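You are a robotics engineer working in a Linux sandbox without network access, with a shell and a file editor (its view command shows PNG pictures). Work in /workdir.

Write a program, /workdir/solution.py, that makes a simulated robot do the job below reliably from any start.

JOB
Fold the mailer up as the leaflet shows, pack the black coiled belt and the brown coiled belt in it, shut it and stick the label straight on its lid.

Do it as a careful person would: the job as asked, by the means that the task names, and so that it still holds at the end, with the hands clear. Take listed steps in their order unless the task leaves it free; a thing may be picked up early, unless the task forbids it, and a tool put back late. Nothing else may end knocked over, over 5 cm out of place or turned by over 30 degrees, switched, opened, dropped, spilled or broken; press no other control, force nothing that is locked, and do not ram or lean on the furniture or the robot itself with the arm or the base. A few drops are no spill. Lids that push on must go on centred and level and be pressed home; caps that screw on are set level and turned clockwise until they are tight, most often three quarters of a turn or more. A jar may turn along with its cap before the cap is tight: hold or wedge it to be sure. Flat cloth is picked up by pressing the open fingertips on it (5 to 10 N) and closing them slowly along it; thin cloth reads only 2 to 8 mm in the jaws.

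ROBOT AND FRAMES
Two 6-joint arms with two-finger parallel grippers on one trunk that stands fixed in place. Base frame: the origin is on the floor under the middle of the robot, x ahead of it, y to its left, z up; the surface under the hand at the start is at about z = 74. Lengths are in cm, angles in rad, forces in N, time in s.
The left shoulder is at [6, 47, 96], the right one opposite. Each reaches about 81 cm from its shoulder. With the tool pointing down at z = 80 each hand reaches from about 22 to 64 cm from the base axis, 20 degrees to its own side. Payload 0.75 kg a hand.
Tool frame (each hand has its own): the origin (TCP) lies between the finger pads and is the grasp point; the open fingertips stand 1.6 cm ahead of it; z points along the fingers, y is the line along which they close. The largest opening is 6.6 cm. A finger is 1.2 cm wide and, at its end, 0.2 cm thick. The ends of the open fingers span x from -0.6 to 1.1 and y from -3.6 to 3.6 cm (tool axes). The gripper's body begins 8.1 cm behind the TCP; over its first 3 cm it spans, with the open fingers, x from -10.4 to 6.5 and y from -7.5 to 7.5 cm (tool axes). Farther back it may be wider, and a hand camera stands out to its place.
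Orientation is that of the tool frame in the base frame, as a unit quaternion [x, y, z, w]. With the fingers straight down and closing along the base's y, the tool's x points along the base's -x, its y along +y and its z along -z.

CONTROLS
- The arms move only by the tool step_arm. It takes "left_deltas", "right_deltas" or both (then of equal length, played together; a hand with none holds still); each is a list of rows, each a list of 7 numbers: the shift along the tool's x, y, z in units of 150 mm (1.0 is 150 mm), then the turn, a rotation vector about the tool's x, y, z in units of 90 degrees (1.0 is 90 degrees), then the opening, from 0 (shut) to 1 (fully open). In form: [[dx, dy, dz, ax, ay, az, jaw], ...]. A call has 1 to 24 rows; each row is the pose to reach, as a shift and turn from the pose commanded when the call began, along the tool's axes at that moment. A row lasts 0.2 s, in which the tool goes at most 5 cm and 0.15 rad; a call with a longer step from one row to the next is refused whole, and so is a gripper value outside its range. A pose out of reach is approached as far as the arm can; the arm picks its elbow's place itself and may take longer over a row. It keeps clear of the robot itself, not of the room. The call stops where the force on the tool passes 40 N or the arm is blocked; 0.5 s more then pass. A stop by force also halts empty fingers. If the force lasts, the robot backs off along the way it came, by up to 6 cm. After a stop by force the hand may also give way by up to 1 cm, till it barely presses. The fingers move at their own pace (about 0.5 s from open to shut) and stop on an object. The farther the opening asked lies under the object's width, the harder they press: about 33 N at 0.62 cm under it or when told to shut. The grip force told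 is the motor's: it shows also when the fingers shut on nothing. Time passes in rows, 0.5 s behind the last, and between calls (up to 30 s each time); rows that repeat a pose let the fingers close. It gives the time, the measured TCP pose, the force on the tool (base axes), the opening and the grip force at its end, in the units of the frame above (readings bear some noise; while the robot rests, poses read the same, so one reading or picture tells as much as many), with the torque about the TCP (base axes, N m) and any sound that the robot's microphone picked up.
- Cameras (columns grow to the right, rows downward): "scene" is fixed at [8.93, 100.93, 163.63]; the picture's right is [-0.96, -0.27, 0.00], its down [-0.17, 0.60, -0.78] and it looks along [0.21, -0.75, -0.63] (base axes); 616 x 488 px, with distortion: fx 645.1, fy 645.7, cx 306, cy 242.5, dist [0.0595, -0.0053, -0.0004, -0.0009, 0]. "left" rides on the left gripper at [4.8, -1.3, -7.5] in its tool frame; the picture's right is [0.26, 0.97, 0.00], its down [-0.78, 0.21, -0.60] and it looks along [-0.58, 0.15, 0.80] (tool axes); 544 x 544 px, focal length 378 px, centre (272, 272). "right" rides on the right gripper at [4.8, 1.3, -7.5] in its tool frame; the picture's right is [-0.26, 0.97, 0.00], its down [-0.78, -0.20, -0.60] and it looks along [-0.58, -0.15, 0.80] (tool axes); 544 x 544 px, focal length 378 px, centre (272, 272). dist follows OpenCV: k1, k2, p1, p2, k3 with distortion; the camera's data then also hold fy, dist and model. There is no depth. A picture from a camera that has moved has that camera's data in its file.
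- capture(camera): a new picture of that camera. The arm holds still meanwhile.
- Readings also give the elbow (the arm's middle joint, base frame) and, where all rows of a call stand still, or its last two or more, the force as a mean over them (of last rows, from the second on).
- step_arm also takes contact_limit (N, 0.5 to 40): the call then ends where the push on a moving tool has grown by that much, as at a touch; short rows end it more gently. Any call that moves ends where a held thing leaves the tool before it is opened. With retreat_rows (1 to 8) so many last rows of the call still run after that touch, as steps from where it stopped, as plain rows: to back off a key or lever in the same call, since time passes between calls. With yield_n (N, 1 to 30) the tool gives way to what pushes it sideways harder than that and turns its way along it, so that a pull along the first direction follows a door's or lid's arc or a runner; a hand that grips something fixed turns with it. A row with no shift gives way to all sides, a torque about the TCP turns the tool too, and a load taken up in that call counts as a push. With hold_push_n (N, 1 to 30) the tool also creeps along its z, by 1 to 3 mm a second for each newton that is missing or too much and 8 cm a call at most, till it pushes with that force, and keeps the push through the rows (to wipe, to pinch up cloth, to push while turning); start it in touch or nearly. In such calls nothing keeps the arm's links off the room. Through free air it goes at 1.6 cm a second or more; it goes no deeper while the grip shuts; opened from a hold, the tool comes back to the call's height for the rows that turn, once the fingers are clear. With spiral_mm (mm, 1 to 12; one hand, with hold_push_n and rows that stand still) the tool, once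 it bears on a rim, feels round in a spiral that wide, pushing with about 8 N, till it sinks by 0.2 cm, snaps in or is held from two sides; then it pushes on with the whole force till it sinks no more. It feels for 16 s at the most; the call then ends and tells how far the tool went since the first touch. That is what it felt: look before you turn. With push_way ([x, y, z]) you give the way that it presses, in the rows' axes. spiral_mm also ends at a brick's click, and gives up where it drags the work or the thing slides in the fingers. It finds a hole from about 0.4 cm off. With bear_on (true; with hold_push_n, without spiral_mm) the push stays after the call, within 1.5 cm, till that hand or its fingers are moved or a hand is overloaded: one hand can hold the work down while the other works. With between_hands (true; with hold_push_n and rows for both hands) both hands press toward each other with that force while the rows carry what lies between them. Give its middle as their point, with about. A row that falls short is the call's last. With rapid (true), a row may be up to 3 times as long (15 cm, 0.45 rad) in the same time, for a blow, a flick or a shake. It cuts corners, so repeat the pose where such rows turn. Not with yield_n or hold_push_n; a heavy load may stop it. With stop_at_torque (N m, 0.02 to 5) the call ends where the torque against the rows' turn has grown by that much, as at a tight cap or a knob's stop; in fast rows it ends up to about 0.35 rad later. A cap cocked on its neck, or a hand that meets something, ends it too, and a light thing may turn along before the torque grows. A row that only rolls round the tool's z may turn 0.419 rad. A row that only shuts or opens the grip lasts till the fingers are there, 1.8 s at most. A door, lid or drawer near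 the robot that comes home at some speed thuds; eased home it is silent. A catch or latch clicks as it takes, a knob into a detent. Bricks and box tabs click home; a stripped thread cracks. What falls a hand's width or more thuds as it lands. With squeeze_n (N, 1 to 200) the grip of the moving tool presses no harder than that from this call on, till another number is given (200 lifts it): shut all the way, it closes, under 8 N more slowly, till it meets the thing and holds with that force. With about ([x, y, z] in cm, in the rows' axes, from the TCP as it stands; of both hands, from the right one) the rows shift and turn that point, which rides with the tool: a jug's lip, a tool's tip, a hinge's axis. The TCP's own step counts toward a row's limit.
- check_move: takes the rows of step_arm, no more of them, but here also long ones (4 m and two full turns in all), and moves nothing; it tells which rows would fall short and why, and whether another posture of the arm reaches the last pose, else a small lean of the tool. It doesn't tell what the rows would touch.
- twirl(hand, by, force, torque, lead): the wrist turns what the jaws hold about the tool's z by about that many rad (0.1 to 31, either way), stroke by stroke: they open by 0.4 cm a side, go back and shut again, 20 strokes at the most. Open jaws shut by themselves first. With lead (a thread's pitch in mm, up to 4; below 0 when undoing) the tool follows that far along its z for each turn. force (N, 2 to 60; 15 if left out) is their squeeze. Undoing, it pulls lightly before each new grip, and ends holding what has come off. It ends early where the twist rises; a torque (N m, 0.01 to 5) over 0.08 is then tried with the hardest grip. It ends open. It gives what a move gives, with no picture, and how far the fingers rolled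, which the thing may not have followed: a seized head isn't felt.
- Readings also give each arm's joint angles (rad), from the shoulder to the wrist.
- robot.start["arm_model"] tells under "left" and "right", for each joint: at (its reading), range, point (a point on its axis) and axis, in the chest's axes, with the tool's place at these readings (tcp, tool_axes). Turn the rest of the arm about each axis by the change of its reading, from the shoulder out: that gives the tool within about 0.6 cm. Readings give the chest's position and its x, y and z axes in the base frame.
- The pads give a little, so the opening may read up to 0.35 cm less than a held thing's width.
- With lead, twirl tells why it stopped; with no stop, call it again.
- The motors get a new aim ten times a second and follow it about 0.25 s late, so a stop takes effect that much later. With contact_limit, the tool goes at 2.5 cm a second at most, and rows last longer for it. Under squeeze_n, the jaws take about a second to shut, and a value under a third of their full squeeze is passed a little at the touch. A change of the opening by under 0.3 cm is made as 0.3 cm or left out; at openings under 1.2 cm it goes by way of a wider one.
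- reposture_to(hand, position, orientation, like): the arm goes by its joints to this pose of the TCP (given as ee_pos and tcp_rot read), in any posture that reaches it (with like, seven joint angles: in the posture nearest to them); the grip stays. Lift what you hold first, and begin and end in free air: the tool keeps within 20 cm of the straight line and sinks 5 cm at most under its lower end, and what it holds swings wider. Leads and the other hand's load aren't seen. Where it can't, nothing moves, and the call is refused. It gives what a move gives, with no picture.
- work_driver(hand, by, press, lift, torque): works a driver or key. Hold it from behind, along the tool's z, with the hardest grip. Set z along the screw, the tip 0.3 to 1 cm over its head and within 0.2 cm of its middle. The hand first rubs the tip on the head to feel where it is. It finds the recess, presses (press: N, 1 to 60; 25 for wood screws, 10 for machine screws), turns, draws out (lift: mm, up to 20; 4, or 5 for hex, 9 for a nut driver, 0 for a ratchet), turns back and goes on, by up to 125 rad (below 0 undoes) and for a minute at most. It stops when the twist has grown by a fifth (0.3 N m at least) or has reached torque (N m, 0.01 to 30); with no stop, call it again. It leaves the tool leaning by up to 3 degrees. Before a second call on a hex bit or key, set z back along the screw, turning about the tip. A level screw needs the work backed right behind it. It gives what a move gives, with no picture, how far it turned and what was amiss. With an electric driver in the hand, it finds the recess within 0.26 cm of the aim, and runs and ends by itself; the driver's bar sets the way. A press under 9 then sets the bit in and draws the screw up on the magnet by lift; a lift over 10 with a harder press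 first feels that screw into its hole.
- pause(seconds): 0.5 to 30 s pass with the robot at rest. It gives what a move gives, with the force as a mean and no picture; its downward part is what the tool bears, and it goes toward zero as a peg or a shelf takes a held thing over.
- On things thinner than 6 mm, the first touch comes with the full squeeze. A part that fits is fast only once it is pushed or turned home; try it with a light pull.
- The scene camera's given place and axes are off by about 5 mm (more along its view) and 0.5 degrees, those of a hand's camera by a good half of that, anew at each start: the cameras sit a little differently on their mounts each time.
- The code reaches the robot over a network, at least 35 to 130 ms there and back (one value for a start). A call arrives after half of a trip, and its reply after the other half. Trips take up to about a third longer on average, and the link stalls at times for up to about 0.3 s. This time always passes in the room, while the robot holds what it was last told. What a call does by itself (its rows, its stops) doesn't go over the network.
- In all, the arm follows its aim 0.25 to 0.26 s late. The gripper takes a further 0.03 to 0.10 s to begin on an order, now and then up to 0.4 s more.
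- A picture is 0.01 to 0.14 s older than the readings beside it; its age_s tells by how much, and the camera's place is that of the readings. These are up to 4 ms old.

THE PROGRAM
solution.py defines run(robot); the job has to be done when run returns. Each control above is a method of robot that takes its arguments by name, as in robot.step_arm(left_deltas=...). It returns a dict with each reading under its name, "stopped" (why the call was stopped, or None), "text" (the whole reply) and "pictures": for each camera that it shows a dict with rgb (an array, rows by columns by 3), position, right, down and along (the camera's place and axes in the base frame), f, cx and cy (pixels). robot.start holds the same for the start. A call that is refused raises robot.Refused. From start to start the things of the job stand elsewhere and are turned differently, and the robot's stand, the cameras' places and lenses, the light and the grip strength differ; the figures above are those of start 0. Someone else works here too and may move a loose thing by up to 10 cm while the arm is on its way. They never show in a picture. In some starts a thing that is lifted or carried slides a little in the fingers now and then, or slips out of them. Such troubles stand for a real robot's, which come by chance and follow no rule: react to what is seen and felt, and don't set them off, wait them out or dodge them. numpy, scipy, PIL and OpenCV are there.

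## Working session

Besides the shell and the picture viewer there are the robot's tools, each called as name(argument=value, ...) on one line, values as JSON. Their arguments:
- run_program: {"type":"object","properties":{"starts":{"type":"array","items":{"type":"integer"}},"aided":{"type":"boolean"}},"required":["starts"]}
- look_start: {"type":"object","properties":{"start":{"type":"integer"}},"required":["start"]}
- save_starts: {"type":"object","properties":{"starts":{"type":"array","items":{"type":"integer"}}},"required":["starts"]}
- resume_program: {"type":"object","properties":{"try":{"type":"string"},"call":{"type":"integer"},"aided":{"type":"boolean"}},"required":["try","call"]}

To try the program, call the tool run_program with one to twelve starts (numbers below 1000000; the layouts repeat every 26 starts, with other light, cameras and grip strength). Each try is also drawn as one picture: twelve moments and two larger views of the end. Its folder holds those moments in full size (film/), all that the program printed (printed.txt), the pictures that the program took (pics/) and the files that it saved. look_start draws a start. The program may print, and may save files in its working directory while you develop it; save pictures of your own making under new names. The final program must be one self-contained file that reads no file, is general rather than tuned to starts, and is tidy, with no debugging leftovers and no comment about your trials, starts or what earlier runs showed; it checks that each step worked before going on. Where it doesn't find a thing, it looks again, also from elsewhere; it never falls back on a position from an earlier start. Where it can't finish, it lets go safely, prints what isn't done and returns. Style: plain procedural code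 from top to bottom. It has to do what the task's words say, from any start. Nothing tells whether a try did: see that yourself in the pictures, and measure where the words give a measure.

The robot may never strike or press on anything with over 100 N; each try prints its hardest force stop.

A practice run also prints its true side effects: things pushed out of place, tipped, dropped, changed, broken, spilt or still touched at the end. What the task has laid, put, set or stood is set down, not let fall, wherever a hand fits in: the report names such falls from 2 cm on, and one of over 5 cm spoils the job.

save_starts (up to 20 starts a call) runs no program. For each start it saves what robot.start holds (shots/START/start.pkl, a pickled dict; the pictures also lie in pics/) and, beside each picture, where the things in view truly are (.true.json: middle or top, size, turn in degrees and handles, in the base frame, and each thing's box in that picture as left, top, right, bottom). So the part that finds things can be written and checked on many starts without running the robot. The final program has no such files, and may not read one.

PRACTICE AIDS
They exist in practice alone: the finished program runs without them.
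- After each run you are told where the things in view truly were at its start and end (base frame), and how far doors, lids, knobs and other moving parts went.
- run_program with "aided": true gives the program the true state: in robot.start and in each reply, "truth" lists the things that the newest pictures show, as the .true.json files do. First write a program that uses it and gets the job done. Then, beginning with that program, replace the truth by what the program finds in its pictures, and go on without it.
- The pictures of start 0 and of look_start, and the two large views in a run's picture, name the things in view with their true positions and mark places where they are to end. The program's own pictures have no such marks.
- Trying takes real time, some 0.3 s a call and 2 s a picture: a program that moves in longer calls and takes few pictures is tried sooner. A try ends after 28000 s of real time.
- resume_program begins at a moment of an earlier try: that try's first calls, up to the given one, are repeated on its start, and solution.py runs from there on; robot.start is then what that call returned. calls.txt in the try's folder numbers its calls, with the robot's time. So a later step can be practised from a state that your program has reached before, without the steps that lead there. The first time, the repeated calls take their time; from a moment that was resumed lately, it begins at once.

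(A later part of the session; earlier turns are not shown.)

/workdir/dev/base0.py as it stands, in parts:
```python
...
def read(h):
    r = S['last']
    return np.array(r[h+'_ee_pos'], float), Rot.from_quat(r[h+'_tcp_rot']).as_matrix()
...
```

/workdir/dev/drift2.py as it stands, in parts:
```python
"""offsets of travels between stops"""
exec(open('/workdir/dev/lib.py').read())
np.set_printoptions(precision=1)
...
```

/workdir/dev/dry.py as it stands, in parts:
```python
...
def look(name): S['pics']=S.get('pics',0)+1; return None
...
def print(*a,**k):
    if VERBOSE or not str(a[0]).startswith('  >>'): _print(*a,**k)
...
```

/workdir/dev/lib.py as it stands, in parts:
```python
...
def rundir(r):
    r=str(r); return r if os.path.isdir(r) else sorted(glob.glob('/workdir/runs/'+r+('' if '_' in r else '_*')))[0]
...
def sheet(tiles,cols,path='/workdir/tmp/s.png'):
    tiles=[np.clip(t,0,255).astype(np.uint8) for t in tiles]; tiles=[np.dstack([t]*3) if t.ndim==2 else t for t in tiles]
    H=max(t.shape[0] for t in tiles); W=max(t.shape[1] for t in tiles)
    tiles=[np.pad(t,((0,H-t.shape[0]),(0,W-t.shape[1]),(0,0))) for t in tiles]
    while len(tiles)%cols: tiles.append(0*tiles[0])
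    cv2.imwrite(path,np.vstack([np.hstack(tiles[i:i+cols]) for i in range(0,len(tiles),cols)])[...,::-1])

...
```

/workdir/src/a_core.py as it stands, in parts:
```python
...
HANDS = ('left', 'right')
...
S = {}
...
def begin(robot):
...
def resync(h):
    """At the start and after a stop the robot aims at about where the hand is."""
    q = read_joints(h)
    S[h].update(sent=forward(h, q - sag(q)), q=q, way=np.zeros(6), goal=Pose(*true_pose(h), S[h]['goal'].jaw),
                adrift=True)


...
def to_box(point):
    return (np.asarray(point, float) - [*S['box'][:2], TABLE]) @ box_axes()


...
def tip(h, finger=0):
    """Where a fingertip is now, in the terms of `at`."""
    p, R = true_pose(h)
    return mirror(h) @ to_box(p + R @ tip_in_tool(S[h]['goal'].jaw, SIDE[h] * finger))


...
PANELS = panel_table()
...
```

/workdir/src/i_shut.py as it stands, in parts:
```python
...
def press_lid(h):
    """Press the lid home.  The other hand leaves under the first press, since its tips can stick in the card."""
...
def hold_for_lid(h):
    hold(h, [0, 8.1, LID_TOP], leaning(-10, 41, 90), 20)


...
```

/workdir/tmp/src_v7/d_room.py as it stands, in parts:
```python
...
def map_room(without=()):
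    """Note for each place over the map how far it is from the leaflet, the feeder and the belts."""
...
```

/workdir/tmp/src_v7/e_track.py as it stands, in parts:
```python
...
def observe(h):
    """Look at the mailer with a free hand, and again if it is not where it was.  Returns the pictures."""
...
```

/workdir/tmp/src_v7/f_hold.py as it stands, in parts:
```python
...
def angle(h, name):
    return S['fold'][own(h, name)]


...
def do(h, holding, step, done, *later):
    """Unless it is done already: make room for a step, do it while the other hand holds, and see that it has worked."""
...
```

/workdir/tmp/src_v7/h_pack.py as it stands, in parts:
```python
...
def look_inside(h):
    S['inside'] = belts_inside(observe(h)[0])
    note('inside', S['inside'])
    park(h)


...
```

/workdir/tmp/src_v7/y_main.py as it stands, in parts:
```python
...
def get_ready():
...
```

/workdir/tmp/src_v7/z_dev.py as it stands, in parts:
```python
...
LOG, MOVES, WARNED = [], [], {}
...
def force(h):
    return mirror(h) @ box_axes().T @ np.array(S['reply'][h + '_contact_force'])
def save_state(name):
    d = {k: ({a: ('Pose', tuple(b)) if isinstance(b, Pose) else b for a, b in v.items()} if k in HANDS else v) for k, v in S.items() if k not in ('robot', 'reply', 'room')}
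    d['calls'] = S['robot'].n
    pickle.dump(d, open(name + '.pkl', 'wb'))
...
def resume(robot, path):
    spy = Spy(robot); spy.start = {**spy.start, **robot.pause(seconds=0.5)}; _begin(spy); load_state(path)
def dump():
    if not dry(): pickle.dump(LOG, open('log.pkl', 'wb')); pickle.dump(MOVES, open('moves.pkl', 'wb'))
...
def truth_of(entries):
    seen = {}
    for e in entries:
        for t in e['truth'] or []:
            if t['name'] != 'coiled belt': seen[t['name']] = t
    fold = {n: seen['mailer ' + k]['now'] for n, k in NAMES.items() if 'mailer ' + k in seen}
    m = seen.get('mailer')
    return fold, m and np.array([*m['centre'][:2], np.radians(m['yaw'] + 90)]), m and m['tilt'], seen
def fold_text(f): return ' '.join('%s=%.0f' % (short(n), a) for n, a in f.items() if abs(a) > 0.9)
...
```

View /workdir/runs/099_start1009/film.png

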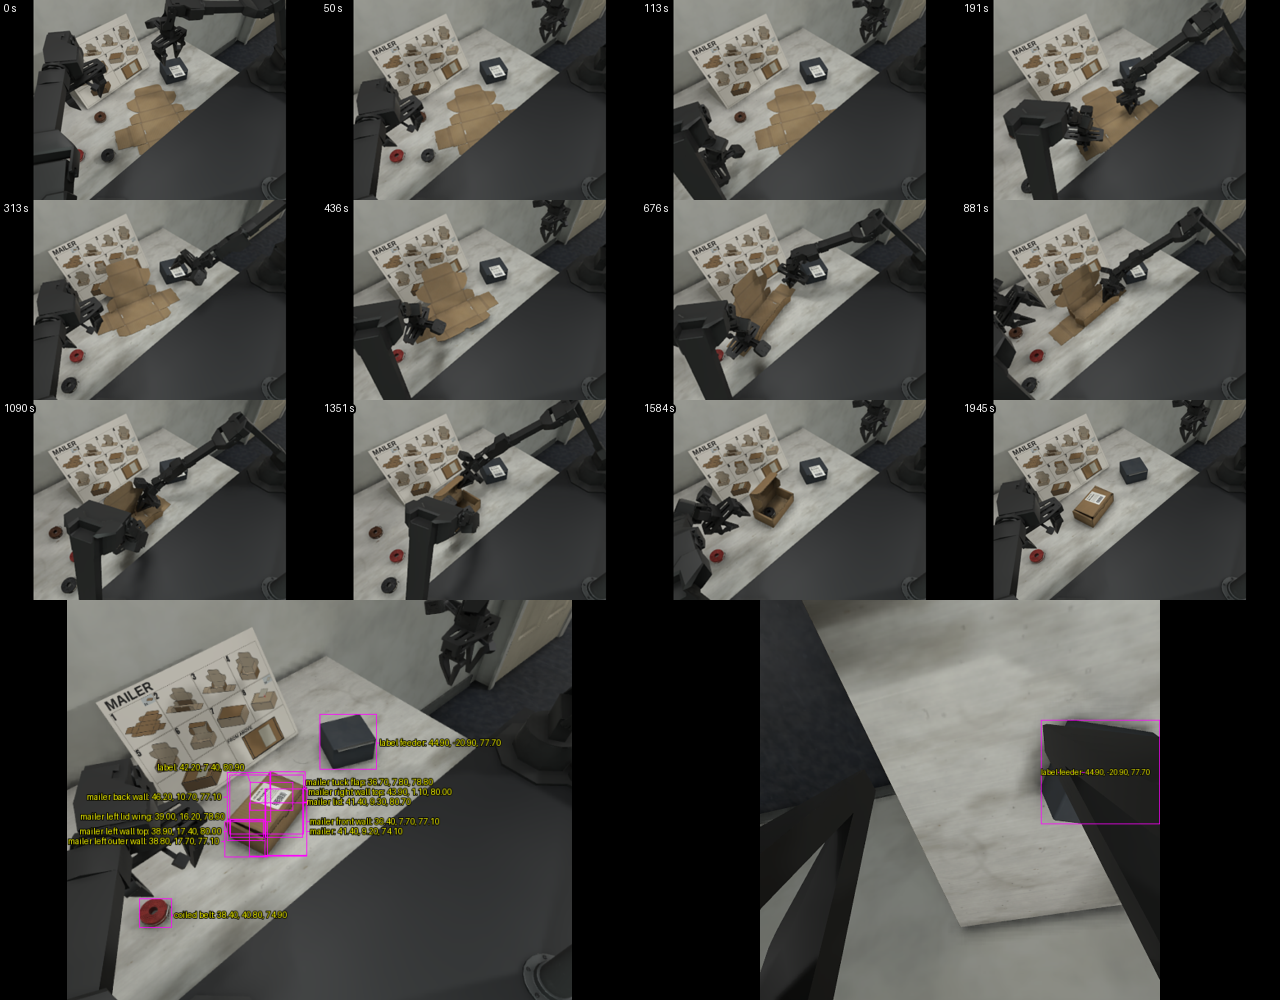

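```bash
cd /workdir; ls runs/099_start1009/pics | grep png | tail -42 | tr '\n' ' '; ls runs/099_start1009/pics | wc -l; tail -3 runs/099_start1009/calls.txt; cat src/h_pack.py; sed -n 270,310p src/g_fold.py
```

```text
593_left.png 597_left.png 599_left.png 603_left.png 605_left.png 607_left.png 610_left.png 621_left.png 624_left.png 627_left.png 629_left.png 640_right.png 643_right.png 646_left.png 649_left.png 652_left.png 654_left.png 657_left.png 664_right.png 667_right.png 670_left.png 672_left.png 675_left.png 677_left.png 682_left.png 684_left.png 696_left.png 699_left.png 712_left.png 715_left.png 725_left.png 727_left.png 741_left.png 744_left.png 747_right.png 750_right.png 752_right.png 755_right.png 761_left.png 763_left.png 791_left.png 793_left.png 256
732 1942.2 s step_arm
733 1943.5 s step_arm
734 1945.0 s step_arm
# ---------------------------------------------------------------- the belts

GRASP_HEIGHT, PACKING_LEAN, FETCHING_LEANS = 0.8, 25, (25, -30, -48)


def grasp_pose(place, grasp, jaw):
    """The fingers on either side of a belt on the table; a grasp is a heading and a lean of the wrist away from it."""
    heading, lean = grasp
    ahead = np.array([cos(heading), sin(heading), 0])
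    R = frame(ahead * sin(lean) - Z * cos(lean), np.cross(ahead, Z))
    return Pose(np.array([*place, TABLE + GRASP_HEIGHT]) + 0.6 * sin(lean) * ahead - R @ tip_in_tool(jaw, 0), R, jaw)


def best_grasp(h, places, leans, buckle=None):
    """The cost of the best grasp that suits all these places and keeps off the buckle, and that grasp."""
    measure, choices = crowding(h), []
    for lean in leans:
        for heading in range(-180, 180, 10):
            poses = [raised(grasp_pose(place, (heading, lean), 1.0), z) for place in places for z in (2, 6, 12)]
            off_buckle = 0 if buckle is None else 15 * sin(heading - buckle) ** 4 + sin(heading - buckle) ** 2
            ease = lack(slack(h, *stacked(poses)).min(), 0.4)
            choices.append((measure(poses).sum() + off_buckle + 10 * ease + (lean != PACKING_LEAN), (heading, lean)))
    return min(choices)


def measure_belt(view, place):
    """Where a belt lies exactly, if it is near a place, else None."""
    outward = np.array([[cos(a), sin(a), 0] for a in range(0, 360, 8)])
    far = outward[:, :2] @ (place - view['place'][:2]) > 0
    rim = BELT_RADIUS * outward + np.where(far, BELT_HEIGHT, 0.2)[:, None] * Z
    shift, shows = fit_outline([view], rim, -outward, [*place, TABLE], np.eye(3), (2, 2, 0, 0))
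    return place + shift[:2] if shows > 0.55 else None


def find_buckle(view, place):
    """The way in which a belt's buckle, a straight bar beside the coil, points."""
    bar = np.stack([*np.meshgrid(np.arange(2.68, 3.2, 0.06), np.arange(-1.2, 1.3, 0.1)), np.full((25, 9), 1.6)], -1)

    def contrast(shape, heading):
        strips = sample(view['grey'], project(view, placed(shape, [*place, np.radians(heading)])))
        return abs(np.median(np.diff(np.log(strips + 15), axis=1), 0)).sum()
    arc = bar - bar[..., 1:2] ** 2 / (2 * BELT_RADIUS) * X
    return max(range(0, 360, 3), key=lambda heading: contrast(bar, heading) - 0.4 * contrast(arc, heading))


def sight_belt(h, colour):
    """Find a belt afresh from nearby, else from farther off, else anywhere.  Returns where its buckle points."""
    was = S['belts'][colour]
    for distance in (28, 42, None):
        target = np.array([*was, TABLE + BELT_HEIGHT])
        views = [watch(h, target, np.array([-0.1, 0, 1]), distance)] if distance else overview(S['effort'])
        found = find_belts(views).get(colour)
        if found is not None:
            place = measure_belt(views[0], found) if distance == 28 else None
            S['belts'][colour] = found if place is None else place
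            if place is None or np.linalg.norm(place - was) > 4:
                raise Trouble(f'the {colour} belt has moved')
            return find_buckle(views[0], place)
    raise Trouble(f'the {colour} belt is nowhere to be seen')


def holds_belt(h):
    return 4.5 < gap(h) < 6


def pick_up_belt(h, colour, leans, *later):
    """Take a belt across its round sides; the grasp, which is returned, also has to suit the later places."""
    buckle = sight_belt(h, colour)
    map_room(without=[colour])
    grasp = best_grasp(h, [S['belts'][colour], *later], leans, buckle)[1]
    if slack(h, *grasp_pose(S['belts'][colour], grasp, 1.0)[:2]) < -0.1:
        raise Trouble(f'the {colour} belt lies out of reach')
    travel(h, raised(drawn_back(grasp_pose(S['belts'][colour], grasp, 1.0), 5), 3))
    place = measure_belt(look(h), S['belts'][colour])
    if place is None:
        raise Trouble(f'the {colour} belt has moved')
    move(step=1, **{h: [raised(grasp_pose(place, grasp, 1.0), z) for z in (3, 0)]})
    move(rest=3, **{h: grasp_pose(place, grasp, 0.65)})
    S[h].update(holds='belt', took=S[h]['goal'])
    if not holds_belt(h):
        raise Trouble(f'missed the {colour} belt')
    move(step=1, **{h: raised(S[h]['goal'], 3.5)})
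    return grasp


def set_down_belt(h, pose):
    if not holds_belt(h):
        raise Trouble('a belt has slipped from the fingers')
    move(step=0.5, **{h: pose})
    move(rest=2, **{h: pose._replace(jaw=gap(h) / GAP + 0.14)})
    S[h]['holds'] = None


def put_back_belt(h):
    """Set a belt down where it was taken, if the hand still has it."""
    if holds_belt(h):
        travel(h, raised(S[h]['took'], 3.5))
        set_down_belt(h, S[h]['took'])
    S[h]['holds'] = None
    move(**{h: S[h]['goal']._replace(jaw=max(S[h]['goal'].jaw, 0.9))})


def hand_for(places, leans):
    """The hand that can best carry a belt between these places."""
    return min(HANDS, key=lambda h: best_grasp(h, places, leans)[0] + (h == 'right'))


def handy(colour):
    """Whether a belt can be taken where it lies with the grasp that packing needs."""
    map_room(without=[colour])
    cost = min(best_grasp(h, [S['belts'][colour]], [PACKING_LEAN])[0] for h in HANDS)
    map_room()
    note('handy', cost)
    return cost < 6


def parking_place(colour, busy):
    """The nearest place for a belt that is well reached and well clear of the busy area and of everything else."""
    here, stay = S['belts'][colour], handy(colour)
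    map_room(without=[colour])
    h, places = hand_for([here], FETCHING_LEANS), np.vstack([[*here, TABLE], MAP[::4, ::4].reshape(-1, 3)])
    costs = (lack(busy.query(places[:, :2])[0], 6.5) + lack(room_gap(places), 7.5) + lack(edge_gap(places), 8)
             + lack(48, abs(places[:, 1])) + lack(places[:, 0], 28)
             + 0.02 * np.linalg.norm(places[:, :2] - here, axis=1))
    costs += np.r_[0 if stay else np.inf, 4 + 100 * lack(slack(h, places[1:] + 3 * Z, DOWN), 0.3)]
    best = min(np.argsort(costs)[:12], key=lambda k: costs[k] + best_grasp(h, [here, places[k, :2]], FETCHING_LEANS)[0])
    map_room()
    return places[best, :2]


def move_belt(colour, place):
    map_room(without=[colour])
    h = hand_for([S['belts'][colour], place], FETCHING_LEANS)
    end = grasp_pose(place, pick_up_belt(h, colour, FETCHING_LEANS, place), 0.65)
    travel(h, raised(end, 3.5))
    set_down_belt(h, end)
    S['belts'][colour] = place
    lift_off(h, 6)
    map_room()
    park(h)


def busy_area():
    """All that the mailer and the hands will sweep close to the table if the belts to be packed are out of the way."""
    map_room(without=TO_PACK)
    need = rehearse([(fold_mailer,), (make_room_to_finish,), (shut_mailer, 'left')], sliding=True)
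    points = np.vstack([mailer_points(), *need['card'], *(hand_points(pose) for h in HANDS for pose in need[h][::2])])
    map_room()
    return cKDTree(undersides([points[points[:, 2] < TABLE + BELT_HEIGHT + 1.2]])[:, :2])


def packing_pose(h, y):
    """A belt rests on the floor, so far to the left; the hand keeps in front of the wings."""
    y = y * SIDE[h]
    return at(h, [1.3, y, CARD + GRASP_HEIGHT + 0.3], leaning(-PACKING_LEAN - 1, -2.9 * y, -90), 0.65)


def lower_into_mailer(h, y):
    pose = packing_pose(h, y)
    travel(h, raised(drawn_back(pose, 6), 3))
    move(step=1, **{h: [drawn_back(pose, 6), drawn_back(pose, 1.5)]})


def belts_inside(view):
    """The belts that a picture shows in the open mailer, each with how far to the left it lies."""
    ring = np.array([[r * cos(a), r * sin(a), CARD + BELT_HEIGHT] for a in range(0, 360, 15) for r in (1.2, 2.1)])
    places = np.mgrid[-2.5:2.6:0.5, -5.5:5.6:0.25, :1].reshape(3, -1).T
    rings = placed(places[:, None] + ring, S['box'])
    red, green, blue = np.log(sample_rgb(view, project(view, rings)) + 15).transpose(2, 0, 1)
    hues = {'black': red - blue < 0.18, 'brown': red - green > 0.08 + 0.66 * (green - blue)}
    shares = {colour: (hue * (steepness(view, rings) > 0)).mean(1) for colour, hue in hues.items()}
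    note('shares', {colour: round(share.max(), 2) for colour, share in shares.items()})
    return {colour: places[share.argmax(), 1] for colour, share in shares.items() if share.max() > 0.6}


def look_inside(h):
    S['inside'] = belts_inside(observe(h)[0])
    note('inside', S['inside'])
    park(h)


def pack_belt(colour):
    if S['effort']:
        look_inside('left')
    if colour not in S['inside']:
        if not handy(colour):
            move_belt(colour, parking_place(colour, cKDTree(undersides([mailer_points()])[:, :2])))
        map_room(without=[colour])
        h = hand_for([S['belts'][colour]], [PACKING_LEAN])
        first = next(iter(S['inside'].values()), -3.1 * SIDE[h])
        y = -np.copysign(np.clip(6.2 - abs(first), 3.1, 4.2), first)
        pick_up_belt(h, colour, [PACKING_LEAN])
        lower_into_mailer(h, y)
        set_down_belt(h, packing_pose(h, y))
        out = drawn_back(S[h]['goal'], 6)
        move(step=1, **{h: [out, raised(out, 2)]})
        look_inside(h)



def fold_tuck_flap(h):
    """Bend the flap so that it rests short of square and will spring against the front wall."""
    grip = pinched(h, 'tuck', [23.2, 4.9, CARD / 2], frame([-sin(20), -cos(20), 0], Z))
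    pinch(h, grip({}), 0.6, 5.5)
    bend(h, [{'tuck': 60, 'lid': -8}, {'tuck': 120 + 5 * S['effort'], 'lid': -15}], grip)
    wait(5)
    bend(h, [{'tuck': 70, 'lid': -5}], grip)
    let_go(h, 0.4, 6)


def fold_wing(h):
    def pushing(fold):
        a = fold['wing']
        point = [15.6, np.interp(a, [70, 120], [11.8, 11.4]), np.interp(a, [0, 40, 130], [-0.6, 0, -0.5])]
        lid = angle(h, 'lid') + 6 * cos(a) * np.clip(a / 30, 0, 1)
        return at(h, spot(h, 'wing', point, {**fold, 'lid': lid}), leaning(np.interp(a, [30, 130], [5, -22]), 55, 35),
                  push=np.interp(a, [0, 50, 100, 150], [0, 5, 5, 3]) * axes(h, 'wing', fold)[:, 2])
    start = {'wing': angle(h, 'wing') - 20}
    travel(h, drawn_back(pushing(start), 4))
    move(**{h: pushing(start)})
    expect(h, start)
    bend(h, [{'wing': 60}, {'wing': 165 + 3 * S['effort']}], pushing, step=1)
    wait(8)
    bend(h, [{'wing': 70}], pushing)
    expect(h, {'wing': 96})
    let_go(h, 0.0)


def fold_lid_flaps(h):
    take_over(OTHER[h])
    do(h, grip_side_wall, fold_tuck_flap, lambda: angle(h, 'tuck') > 52)
    do(h, grip_side_wall, fold_wing, lambda: angle(h, 'wing') > 86)
```

```bash
cd /workdir && cat > dev/fp.py <<'E'
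"""python3 dev/fp.py RUN NAME... : pictures of a final-build run"""
exec(open('/workdir/dev/lib.py').read())
tiles=[]
for n in sys.argv[2:]:
    f=glob.glob(rundir(sys.argv[1])+'/pics/%03d_*.png'%int(n))[0]; im=cv2.imread(f)[...,::-1]; im=np.uint8(255*(im/255.)**0.75).copy()
    cv2.putText(im,f.split('/')[-1],(4,16),0,0.6,(255,255,0),1); tiles.append(cv2.resize(im,(430,430),interpolation=cv2.INTER_AREA))
sheet(tiles,min(3,len(tiles)))
E
python3 dev/fp.py 099_start1009 627 682 696 699 712 715 725 727 741; cat runs/099_start1009/pics/725_left.json | head -c 600
```

```text
{"position": [28.71, 14.47, 105.73], "right": [-0.9334, 0.057, -0.3544], "down": [-0.0029, 0.9862, 0.166], "along": [0.359, 0.1559, -0.9202], "f": 378.0, "cx": 272.0, "cy": 272.0, "age_s": 0.038}
```

View /workdir/tmp/s.png

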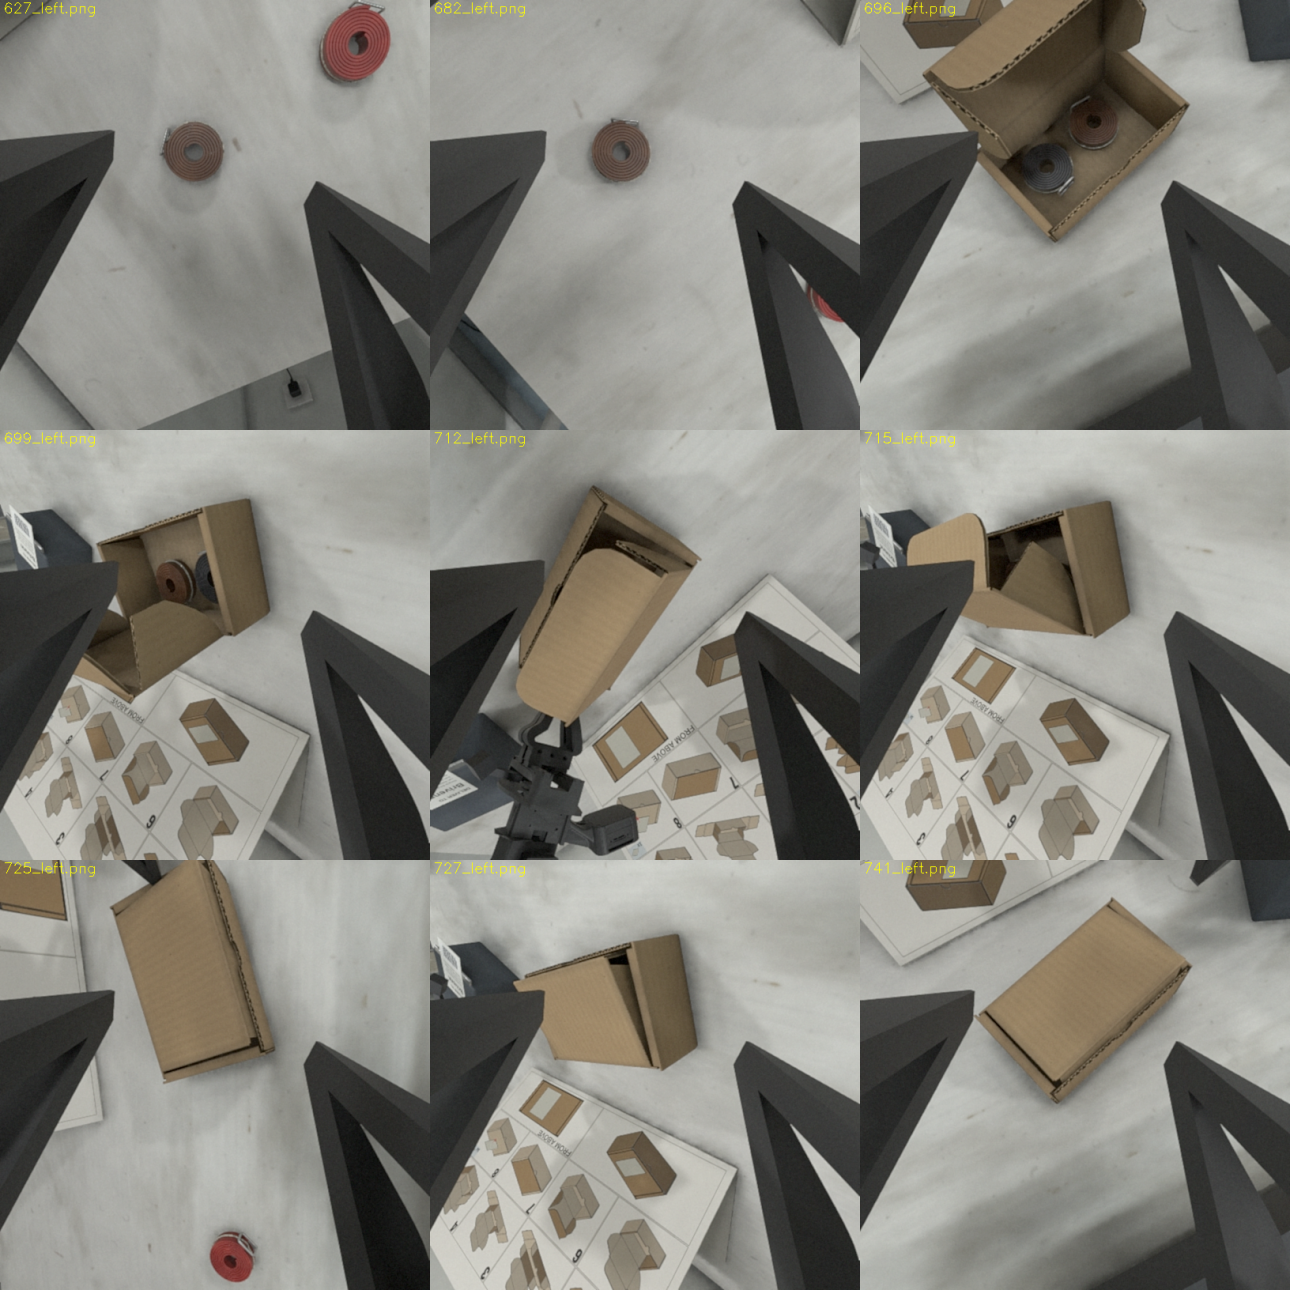

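```bash
cd /workdir && cat > tmp/z.py <<'E'
exec(open('/workdir/dev/lib.py').read())
def crop(run,n,x,y,w):
    f=glob.glob(rundir(run)+'/pics/%03d_*.png'%n)[0]; im=cv2.imread(f)[...,::-1]; im=np.uint8(255*(im/255.)**0.6)
    im=cv2.resize(im[y:y+w,x:x+w],(560,560),interpolation=cv2.INTER_CUBIC); cv2.putText(im,str(n),(4,16),0,0.6,(255,255,0),1); return im
r='099_start1009'
sheet([crop(r,696,130,20,300),crop(r,712,60,200,260),crop(r,725,120,0,200),crop(r,741,230,0,220)],2)
E
python3 tmp/z.py; ls runs/099_start1009/film; awk 'NR>=636 && NR<=690' runs/099_start1009/calls.txt | awk '{printf "%s:%s:%s ", $1,$2,substr($4,1,4)}'
```

```text
00_0s.png
01_50s.png
02_113s.png
03_191s.png
04_313s.png
05_436s.png
06_676s.png
07_881s.png
08_1090s.png
09_1351s.png
10_1584s.png
11_1945s.png
636:1717.7:step 637:1721.5:step 638:1721.6:capt 639:1726.8:step 640:1730.1:step 641:1730.9:step 642:1732.3:step 643:1734.1:step 644:1738.6:step 645:1739.6:step 646:1743.8:step 647:1748.3:paus 648:1750.3:step 649:1751.5:step 650:1754.0:step 651:1754.1:capt 652:1757.8:step 653:1757.9:capt 654:1763.2:step 655:1764.8:step 656:1766.6:step 657:1769.6:step 658:1772.6:step 659:1775.4:step 660:1776.9:step 661:1782.4:step 662:1783.8:step 663:1783.9:capt 664:1789.0:step 665:1789.1:capt 666:1795.2:step 667:1796.0:step 668:1797.8:step 669:1799.3:step 670:1801.8:step 671:1803.6:step 672:1805.1:step 673:1805.9:step 674:1807.5:step 675:1809.1:step 676:1810.9:step 677:1817.0:step 678:1818.7:step 679:1818.8:capt 680:1824.2:step 681:1828.0:step 682:1828.1:capt 683:1835.5:step 684:1837.0:step 685:1837.1:capt 686:1842.6:step 687:1844.4:step 688:1844.5:capt 689:1850.0:step 690:1850.0:capt 
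```

View /workdir/tmp/s.png

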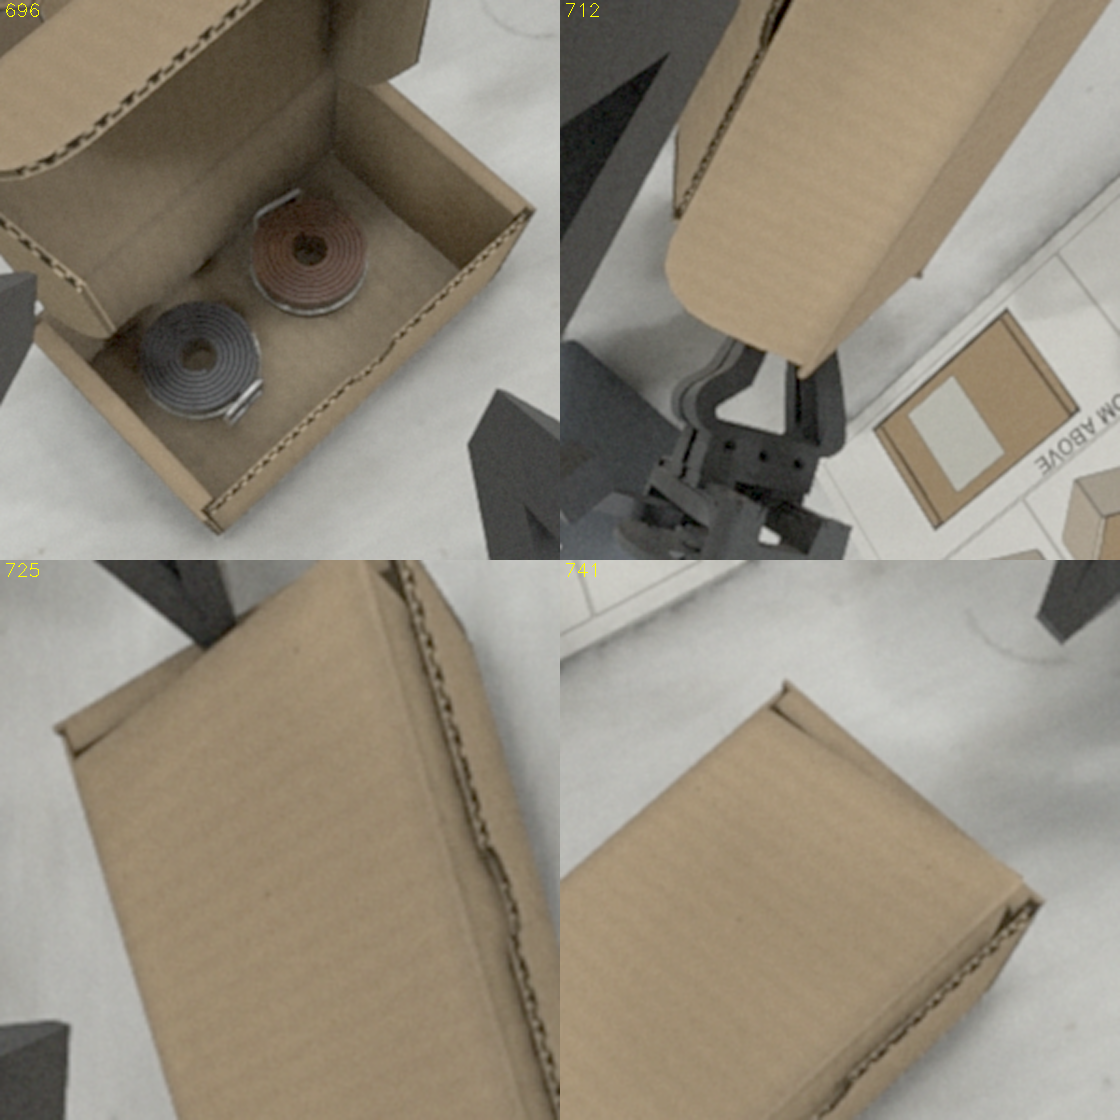

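```bash
cd /workdir && cat > tmp/job.py <<'E'
def run(robot):
    try:
        begin(robot); get_ready(); save_state('ready')
    finally: dump()
E
./build.sh tmp/job.py; sed -n 1,60p src/e_track.py; sed -n 150,260p src/e_track.py
```

```text
# ---------------------------------------------------------------- following the mailer
# A state is a row of numbers: the mailer's place, its creases' angles, and a small shift of each picture.

TRUNK_EDGE = np.array([17.8, 0, 87.5])
FAINT_EDGE, CHANCE_EDGE, AREA_WEIGHT = 0.035, 0.33, 0.04
CREASES = list(PANELS)[1:]
ANGLES = slice(3, 3 + len(CREASES))
CORNERS = [np.array([(x, y, CARD / 2) for x, y in panel[3]]) for panel in PANELS.values()]
MIDDLES = np.array([corners.mean(0) for corners in CORNERS])
LIMITS = {'front': (0, 120), 'back': (0, 120), 'lid': (-25, 93), 'tuck': (-10, 125), 'ear': (-55, 125),
          'wing': (-15, 130), 'outer': (0, 93), 'top': (0, 100), 'inner': (0, 110)}
SIDE_SHAPES = np.array([(0, top, inner) for top in (0, 15, 30, 45) for inner in (0, 12, 25)] + [(90, 90, 90)]
                       + [(outer, top, inner) for outer in range(15, 70, 9) for top in range(15, 61, 15)
                          for inner in (12, 35, 60)])
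LID_SHAPES = np.array([(lid, tuck) for lid in range(0, 91, 6) for tuck in (0, 25, 50, 68, 88)])


def limits(name):
    """The angles that a crease can have; a locked side holds its ears and the long walls, a low lid its wings."""
    first, last = name.split()[0], name.split()[-1]
    if S['flat']:
        return 0, 1
    if last == 'wing' and S['fold']['lid'] > 60:
        return 88, 100
    if first in S['locked'] and last != 'wing':
        return 89.5, 90
    return (84, 93) if S['locked'] and name in ('front', 'back') else LIMITS[last]


def blank_chart():
    """For each square mm of the flat blank, the number of the panel that it belongs to."""
    chart = np.full((600, 600), -1, np.int32)
    for k, corners in enumerate(CORNERS):
        cv2.fillPoly(chart, [np.int32(10 * corners[:, 1::-1] + 300.5)], k)
    return chart


def charted(points):
    cells = np.clip(10 * points[..., :2] + 300.5, 0, 599).astype(np.int32)
    return CHART[cells[..., 0], cells[..., 1]]


def panel_edges():
    """Points along all panels' edges: the point, its outward normal, its panel, and the panel across a crease."""
    found = []
    for k, (corners, (parent, crease, way, _)) in enumerate(zip(CORNERS, PANELS.values())):
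        clockwise = cv2.contourArea(np.float32(corners[:, :2]), True) < 0
        for point, out in zip(*along_outline(corners[::1 if clockwise else -1, :2], 0.7, 0.6)):
            beyond = charted(point + 0.15 * out)
            if parent and abs(point @ way - crease) < 0.01:
                found.append((point - CARD / 2 * Z, out, k, list(PANELS).index(parent)))
            elif beyond < 0 or PANELS[list(PANELS)[beyond]][0] != list(PANELS)[k]:
                found.append((point - CARD / 2 * Z, out, k, k))
    return [np.array(column) for column in zip(*found)]


CHART = blank_chart()
EDGE, EDGE_OUT, EDGE_PANEL, EDGE_ACROSS = panel_edges()


    found, (nx, ny) = found.reshape(len(pixels), 2, -1, 4), np.moveaxis(n, 2, 0)[:, :, None]
    across = found[..., 0] * nx * nx + found[..., 1] * nx * ny + found[..., 2] * ny * ny
    return (weights * (np.tanh(across) - CHANCE_EDGE * found[..., 3])).sum((1, 2))


def fit_mailer(views, expected):
    """The state that best explains some pictures and is not needlessly far from the expected one."""
    scale = np.r_[0.3, 0.3, 0.02, [4] * len(CREASES), [3] * 2 * len(views)]
    low, high = (np.r_[[-np.inf * s] * 3, [limits(name)[k] for name in CREASES], [-12 * s] * 2 * len(views)]
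                 for k, s in enumerate((1, -1)))

    def shifts(states):
        return states[:, ANGLES.stop:].reshape(len(states), -1, 2).transpose(1, 0, 2)

    def surprise(states):
        off = ((states - expected) / scale) ** 2
        return (0.1 * np.log1p(off[:, :3].sum(1)) + 0.8 * np.log1p(off[:, ANGLES] / 2).sum(1)
                + off[:, ANGLES.stop:].sum(1))

    def score(states, blur=None):
        frames = panel_frames(states)
        heights = np.einsum('kpj,pj->kp', frames[0][:, :, 2], MIDDLES) + frames[1][..., 2]
        total = -surprise(states) - 100 * lack(heights, TABLE).sum(1)
        for view, shift in zip(views, shifts(states)):
            total += AREA_WEIGHT * outline_score(view, frames, shift)
            if blur:
                total += edge_score(view, frames, shift, edge_weights(view, frames), blur)
        return total

    def scan(state, columns, values, blur=None):
        states = np.tile(state, (len(values) + 1, 1))
        states[1:, columns] = values
        states = np.unique(np.clip(states, low, high), axis=0)
        return states[score(states, blur).argmax()]

    def polish(state, blur):
        weights = [edge_weights(view, panel_frames(state[None])) for view in views]
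        nudges = 0.06 * blur * np.vstack([np.zeros(len(state)), np.eye(len(state)), -np.eye(len(state))])

        def loss(x):
            states = (x + nudges) * scale
            frames = panel_frames(states)
            losses = surprise(states) - sum(edge_score(view, frames, shift, weight, blur)
                                            for view, shift, weight in zip(views, shifts(states), weights))
            return losses[0], (losses[1:len(x) + 1] - losses[len(x) + 1:]) / (0.12 * blur)
        bounds = np.clip(state / scale + np.array([[-blur], [blur]]), low / scale, high / scale).T
        return scale * minimize(loss, state / scale, jac=True, bounds=bounds, options=dict(maxfun=14)).x

    state = np.clip(expected, low, high)
    for n, size in ((6, 2.0), (3, 0.7), (2, 0.25)):
        grid = np.mgrid[-n:n + 1, -n:n + 1, -3:4].reshape(3, -1).T * [1, 1, 0.06] * size
        state = scan(state, [0, 1, 2], state[:3] + grid)
    state = polish(polish(state, 5), 2.5)
    for _ in range(3):
        before = state
        for name, shapes in (('lid', LID_SHAPES), ('left outer', SIDE_SHAPES), ('right outer', SIDE_SHAPES)):
            state = scan(state, 3 + CREASES.index(name) + np.arange(shapes.shape[1]), shapes, 5)
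        for k in range(ANGLES.start, ANGLES.stop):
            state = scan(state, [k], np.arange(low[k], high[k], 4)[:, None], 2.5)
        state = polish(state, 2.5)
        if abs(state - before)[ANGLES].max() < 5:
            break
    return polish(state, 1)


def agreement(views, state):
    """How well the edges that should show in some pictures do so: 0 is no better than chance."""
    frames, found, wanted = panel_frames(state[None]), 0, 20
    for view, shift in zip(views, state[ANGLES.stop:].reshape(-1, 1, 2)):
        weights = edge_weights(view, frames)
        found += edge_score(view, frames, shift, weights, 1)[0]
        wanted += (weights * sample(view['edges'][1][..., 3], edge_pixels(view, frames, shift)[0])).sum()
    return found / wanted


def track(views):
    """Bring the mailer's place and its creases' angles up to date, if some pictures show it well."""
    for view in views:
        read_card(view)
    state = fit_mailer(views, np.r_[S['box'], [S['fold'][name] for name in CREASES], np.zeros(2 * len(views))])
    if agreement(views, state) > 0.1:
        S['box'], S['fold'] = state[:3], {**S['fold'], **dict(zip(CREASES, state[ANGLES]))}
        return True


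def observe(h):
    """Look at the mailer with a free hand, and again if it is not where it was.  Returns the pictures."""
    seen = True
    for _ in range(0 if 'rehearsal' in S else 4):
        was, middle, distance = S['box'], to_base([1, 3 * SIDE[h], 4]), 31 if seen else 44
        views = [watch(h, middle, box_axes() @ mirror(h) @ way, distance)
                 for way in ([-0.42, 0.2, 0.88], [-0.12, 0.74, 0.66])]
        seen = track(views)
        if seen and np.linalg.norm((S['box'] - was) * [1, 1, 12]) < 5:
            return views
    if 'rehearsal' not in S:
        raise Trouble('the mailer is not seen clearly')
```

run_program(starts=[1009], aided=true)

```text
start 1009: the program ran to its end; ended at 173 s after 76 calls; force stops 0; side effects: none; picture: runs/100_start1009/film.png
truly, at the start (base frame, cm): mailer middle [25.0, 6.2, 74.1], turned -115.0 degrees; coiled belt middle [30.2, 31.7, 74.9], turned -88.0 degrees; mailer inside top [25.3, 6.1, 74.3], turned -115.0 degrees; coiled belt middle [48.4, 23.8, 74.9], turned -45.0 degrees; label middle [40.9, -19.2, 81.5], turned -113.0 degrees; mailer right lid wing middle [35.4, -9.4, 74.1], turned to 0.0 degrees (shut 90.0, open 0.0); mailer right back ear middle [27.7, -6.8, 74.1], turned to 0.0 degrees (shut 90.0, open 0.0); mailer lid middle [39.5, -0.5, 74.1], turned to -0.0 degrees (shut 90.0, open 0.0); mailer back wall middle [32.3, 2.8, 74.1], turned to -0.0 degrees (shut 90.0, open 0.0); label feeder middle [44.9, -20.9, 77.7], turned -113.0 degrees; mailer tuck flap middle [46.4, -3.6, 74.1], turned to -0.0 degrees (shut 90.0, open 0.0); mailer right outer wall middle [20.0, -4.5, 74.1], turned to -0.0 degrees (shut 90.0, open 0.0); mailer right wall top middle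 [18.6, -7.5, 74.1], turned to -0.0 degrees (shut 90.0, open 0.0); mailer left lid wing middle [43.7, 8.5, 74.1], turned to 0.0 degrees (shut 90.0, open 0.0); mailer right inner wall middle [17.3, -10.4, 74.1], turned to -0.0 degrees (shut 90.0, open 0.0); mailer left inner wall middle [32.6, 22.8, 74.1], turned to -0.0 degrees (shut 90.0, open 0.0)
truly, at the end (base frame, cm): mailer middle [25.0, 6.2, 74.1], turned -115.0 degrees; coiled belt middle [30.4, 48.2, 74.9], turned -87.0 degrees; mailer inside top [25.3, 6.1, 74.3], turned -115.0 degrees; coiled belt middle [48.7, 43.9, 74.9], turned -46.0 degrees; label middle [40.9, -19.2, 81.5], turned -113.0 degrees; mailer left inner wall middle [32.6, 22.8, 74.1], turned to -0.0 degrees (shut 90.0, open 0.0); mailer left wall top middle [31.3, 19.9, 74.1], turned to -0.0 degrees (shut 90.0, open 0.0); mailer left outer wall middle [29.9, 17.0, 74.1], turned to -0.0 degrees (shut 90.0, open 0.0); mailer left front ear middle [22.2, 19.3, 74.1], turned to -0.0 degrees (shut 90.0, open 0.0); mailer left back ear middle [36.7, 12.7, 74.1], turned to 0.0 degrees (shut 90.0, open 0.0); coiled belt middle [38.4, 40.8, 74.9], turned -130.0 degrees; mailer left lid wing middle [43.7, 8.5, 74.1], turned to 0.0 degrees (shut 90.0, open 0.0); mailer front wall middle [17.6, 9.6, 74.1], turned to 0.0 degrees (shut 90.0, open 0.0); mailer back wall middle [32.3, 2.8, 74.1], turned to -0.0 degrees (shut 90.0, open 0.0); mailer lid middle [39.5, -0.5, 74.1], turned to -0.0 degrees (shut 90.0, open 0.0); label feeder middle [44.9, -20.9, 77.7], turned -113.0 degrees
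truly, parts that move: mailer right lid wing turns from 90 (shut) to 0 (open) degrees: 0 at the start, 0 to 0 on the way, 0 at the end; mailer right back ear turns from 90 (shut) to 0 (open) degrees: 0 at the start, 0 to 0 on the way, 0 at the end; mailer lid turns from 90 (shut) to 0 (open) degrees: -0 at the start, -0 to -0 on the way, -0 at the end; mailer back wall turns from 90 (shut) to 0 (open) degrees: -0 at the start, -0 to -0 on the way, -0 at the end; mailer tuck flap turns from 90 (shut) to 0 (open) degrees: -0 at the start, -0 to -0 on the way, -0 at the end; mailer right outer wall turns from 90 (shut) to 0 (open) degrees: -0 at the start, -0 to -0 on the way, -0 at the end; mailer right wall top turns from 90 (shut) to 0 (open) degrees: -0 at the start, -0 to -0 on the way, -0 at the end; mailer left lid wing turns from 90 (shut) to 0 (open) degrees: 0 at the start, 0 to 0 on the way, 0 at the end
```

```bash
cd /workdir && cat > tmp/head1009.py <<'E'
PEEK = ['lid', 'tuck', 'wing']
def pk(what):
    look('right'); look('scene'); f, b, tilt, seen = truth_of(LOG[-2:])
    print('  pk', what, fold_text({n: a for n, a in f.items() if n.split()[-1] in PEEK}), 'tips', tip('right'), tip('left'), 'F', force('right'), force('left'),
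          None if b is None else (S['box'] - b - S['gauge']) * [1, 1, 57.3])
def setup(robot):
    resume(robot, '/workdir/runs/100_start1009/ready.pkl')
    for h in HANDS: S[h]['goal'] = S[h]['goal']._replace(jaw=1.0); resync(h)
    S.update(flat=False, locked={'left', 'right'}, placed=True, inside={'black': 3.1, 'brown': -3.1}, box=np.array([41.4, 9.2, np.radians(17)]) + S['gauge'])
    S['fold'] = {n: 90.0 for n in S['fold']}; S['fold'].update({'floor': 0, 'lid': 0, 'tuck': 62, 'left wing': 98, 'right wing': 98}); S['fold'] = {n: S['fold'][n] for n in PANELS}
    S['fold'][list(PANELS)[0]] = 0.0
    map_room()
E
cat tmp/head1009.py > tmp/job.py; cat >> tmp/job.py <<'E'
def run(robot):
    try:
        setup(robot); look_inside('left'); pk('start')
        print([(t['name'], to_box(t['centre'])) for e in LOG for t in e['truth'] or [] if t['name'] == 'coiled belt'])
        hold_for_lid('right'); pk('held')
        do('left', hold_for_lid, crease_lid, lambda: angle('left', 'lid') > 27); pk('creased')
        do('left', hold_for_lid, tuck_in, lambda: angle('left', 'lid') > 68 and angle('left', 'lid') + angle('left', 'tuck') > 172); pk('tucked')
        press_lid('left'); pk('pressed'); observe('left'); print(fold_text(S['fold']))
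    except Trouble as e: print('TROUBLE', e)
    finally: dump(); import builtins; builtins.print(open('out.txt').read())
E
./build.sh tmp/job.py; sed -n '/^def panel_table/,/^PANELS/p' src/a_core.py
```

```text
def panel_table():
    """For each panel: its parent, a point of its crease, the way it points when flat, and its outline."""
    ear = [(5.5, 8.48), (5.5, 12.7), (5.9, 13.05), (9.25, 13.05), (10.63, 10.7), (10.78, 8.48)]
    wing = [(11.25, 7.7), (11.65, 9.2), (12.25, 10.1), (13.0, 10.9), (14.1, 11.75), (15.4, 12.55), (18.4, 12.55),
            (20.05, 7.7)]
    tuck = [(20.97, 7.2), (24.2, 7.2), (25.0, 7.0), (25.6, 6.55), (26.0, 5.9), (26.1, 5.3)]
    table = {'floor': (None, 0, Z, both_sides([(-5.15, 8.82), (5.15, 8.82)])),
             'front': ('floor', 5.15, -X, both_sides([(-11.0, 1.05), (-11.0, 8.48), (-5.15, 8.48)])),
             'back': ('floor', 5.15, X, both_sides([(5.15, 8.48), (11.06, 8.48)])),
             'lid': ('back', 11.06, X, both_sides([(11.06, 7.7), (20.97, 7.7)])),
             'tuck': ('lid', 20.97, X, both_sides(tuck))}
    for h, s in SIDE.items():
        for name, parent, crease, outline in (
                ('front ear', 'front', 8.48, [(-x, y) for x, y in ear]), ('back ear', 'back', 8.48, ear),
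                ('wing', 'lid', 7.7, wing),
                ('outer', 'floor', 8.82, [(-5.25, 8.82), (-5.25, 14.73), (5.25, 14.73), (5.25, 8.82)]),
                ('top', h + ' outer', 14.73, [(-4.85, 14.73), (-4.85, 15.4), (4.85, 15.4), (4.85, 14.73)]),
                ('inner', h + ' top', 15.4, [(-4.85, 15.4), (-4.55, 20.8), (4.55, 20.8), (4.85, 15.4)])):
            table[h + ' ' + name] = (parent, crease, s * Y, [(x, s * y) for x, y in outline])
    return table


PANELS = panel_table()
```

resume_program(try="099_start1009", call=639, aided=true)

```text
start 1009: the program crashed; ended at 1745 s after 9 calls; force stops 0; side effects: none; picture: runs/101_start1009/film.png
truly, at the start (base frame, cm): mailer middle [25.0, 6.2, 74.1], turned -115.0 degrees; coiled belt middle [30.2, 31.7, 74.9], turned -88.0 degrees; mailer inside top [25.3, 6.1, 74.3], turned -115.0 degrees; coiled belt middle [48.4, 23.8, 74.9], turned -45.0 degrees; label middle [40.9, -19.2, 81.5], turned -113.0 degrees; mailer right lid wing middle [35.4, -9.4, 74.1], turned to 0.0 degrees (shut 90.0, open 0.0); mailer right back ear middle [27.7, -6.8, 74.1], turned to 0.0 degrees (shut 90.0, open 0.0); mailer lid middle [39.5, -0.5, 74.1], turned to -0.0 degrees (shut 90.0, open 0.0); mailer back wall middle [32.3, 2.8, 74.1], turned to -0.0 degrees (shut 90.0, open 0.0); label feeder middle [44.9, -20.9, 77.7], turned -113.0 degrees; mailer tuck flap middle [46.4, -3.6, 74.1], turned to -0.0 degrees (shut 90.0, open 0.0); mailer right outer wall middle [20.0, -4.5, 74.1], turned to -0.0 degrees (shut 90.0, open 0.0); mailer right wall top middle [18.6, -7.5, 74.1], turned to -0.0 degrees (shut 90.0, open 0.0); mailer left lid wing middle [43.7, 8.5, 74.1], turned to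 0.0 degrees (shut 90.0, open 0.0); mailer right inner wall middle [17.3, -10.4, 74.1], turned to -0.0 degrees (shut 90.0, open 0.0); mailer left inner wall middle [32.6, 22.8, 74.1], turned to -0.0 degrees (shut 90.0, open 0.0)
truly, at the end (base frame, cm): mailer middle [41.3, 9.2, 74.1], turned -73.0 degrees; coiled belt middle [41.0, 13.4, 75.2], turned -158.0 degrees; mailer inside top [41.7, 9.3, 74.3], turned -73.0 degrees; coiled belt middle [43.5, 6.7, 75.2], turned 5.0 degrees; label middle [40.9, -19.2, 81.5], turned -113.0 degrees; coiled belt middle [38.4, 40.8, 74.9], turned -130.0 degrees; mailer left lid wing middle [42.2, 17.2, 85.1], turned to 98.9 degrees (shut 90.0, open 0.0); mailer left wall top middle [38.8, 17.3, 80.0], turned to 91.1 degrees (shut 90.0, open 0.0); mailer left outer wall middle [38.7, 17.6, 77.1], turned to 89.5 degrees (shut 90.0, open 0.0); mailer tuck flap middle [44.3, 10.1, 91.1], turned to 67.9 degrees (shut 90.0, open 0.0); label feeder middle [44.9, -20.9, 77.7], turned -113.0 degrees; mailer lid middle [46.4, 10.8, 85.0], turned to -1.1 degrees (shut 90.0, open 0.0); mailer front wall middle [36.3, 7.7, 77.1], turned to 89.5 degrees (shut 90.0, open 0.0); mailer back wall middle [46.2, 10.7, 77.1], turned to 89.5 degrees (shut 90.0, open 0.0); mailer right lid wing middle [46.5, 3.1, 85.1], turned to 99.4 degrees (shut 90.0, open 0.0); mailer right wall top middle [43.8, 1.0, 80.1], turned to 82.9 degrees (shut 90.0, open 0.0)
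truly, parts that move: mailer right lid wing turns from 90 (shut) to 0 (open) degrees: 0 at the start, -0.4 to 167.2 on the way, 99.4 at the end; mailer right back ear turns from 90 (shut) to 0 (open) degrees: 0 at the start, -17.8 to 152.4 on the way, 89.4 at the end; mailer lid turns from 90 (shut) to 0 (open) degrees: -0 at the start, -10.8 to 5.6 on the way, -1.1 at the end; mailer back wall turns from 90 (shut) to 0 (open) degrees: -0 at the start, -0 to 144.1 on the way, 89.5 at the end; mailer tuck flap turns from 90 (shut) to 0 (open) degrees: -0 at the start, -0 to 117.2 on the way, 67.9 at the end; mailer right outer wall turns from 90 (shut) to 0 (open) degrees: -0 at the start, -10 to 90.4 on the way, 89.6 at the end; mailer right wall top turns from 90 (shut) to 0 (open) degrees: -0 at the start, -0.4 to 99.3 on the way, 82.9 at the end; mailer left lid wing turns from 90 (shut) to 0 (open) degrees: 0 at the start, 0 to 166.3 on the way, 98.9 at the end
  ** anchor anchor/reposture_to
look_inside t=1740 #81 | tuck=69 
    look_inside/belts_inside shares {'black': np.float64(1.0), 'brown': np.float64(1.0)}
    look_inside inside {'black': np.float64(4.0), 'brown': np.float64(-3.25)}

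Traceback (most recent call last):
  File "solution.py", line 2557, in run
    setup(robot); look_inside('left'); pk('start')
                                       ~~^^^^^^^^^
  File "solution.py", line 2545, in pk
    look('right'); look('scene'); f, b, tilt, seen = truth_of(LOG[-2:])
                   ~~~~^^^^^^^^^
  File "solution.py", line 2449, in look
    view = _look(name); reply = S['robot'].last
  File "solution.py", line 436, in look
    view['q'], view['other hand'] = read_joints(name), Pose(*true_pose(OTHER[name]), gap(OTHER[name]) / GAP)
                                    ~~~~~~~~~~~^^^^^^
  File "solution.py", line 140, in read_joints
    return inverse(h, *read_pose(h))
                       ~~~~~~~~~^^^
  File "solution.py", line 136, in read_pose
    return np.array(r[h + '_ee_pos'], float), Rotation.from_quat(r[h + '_tcp_rot']).as_matrix()
                    ~^^^^^^^^^^^^^^^
KeyError: 'scene_ee_pos'
```

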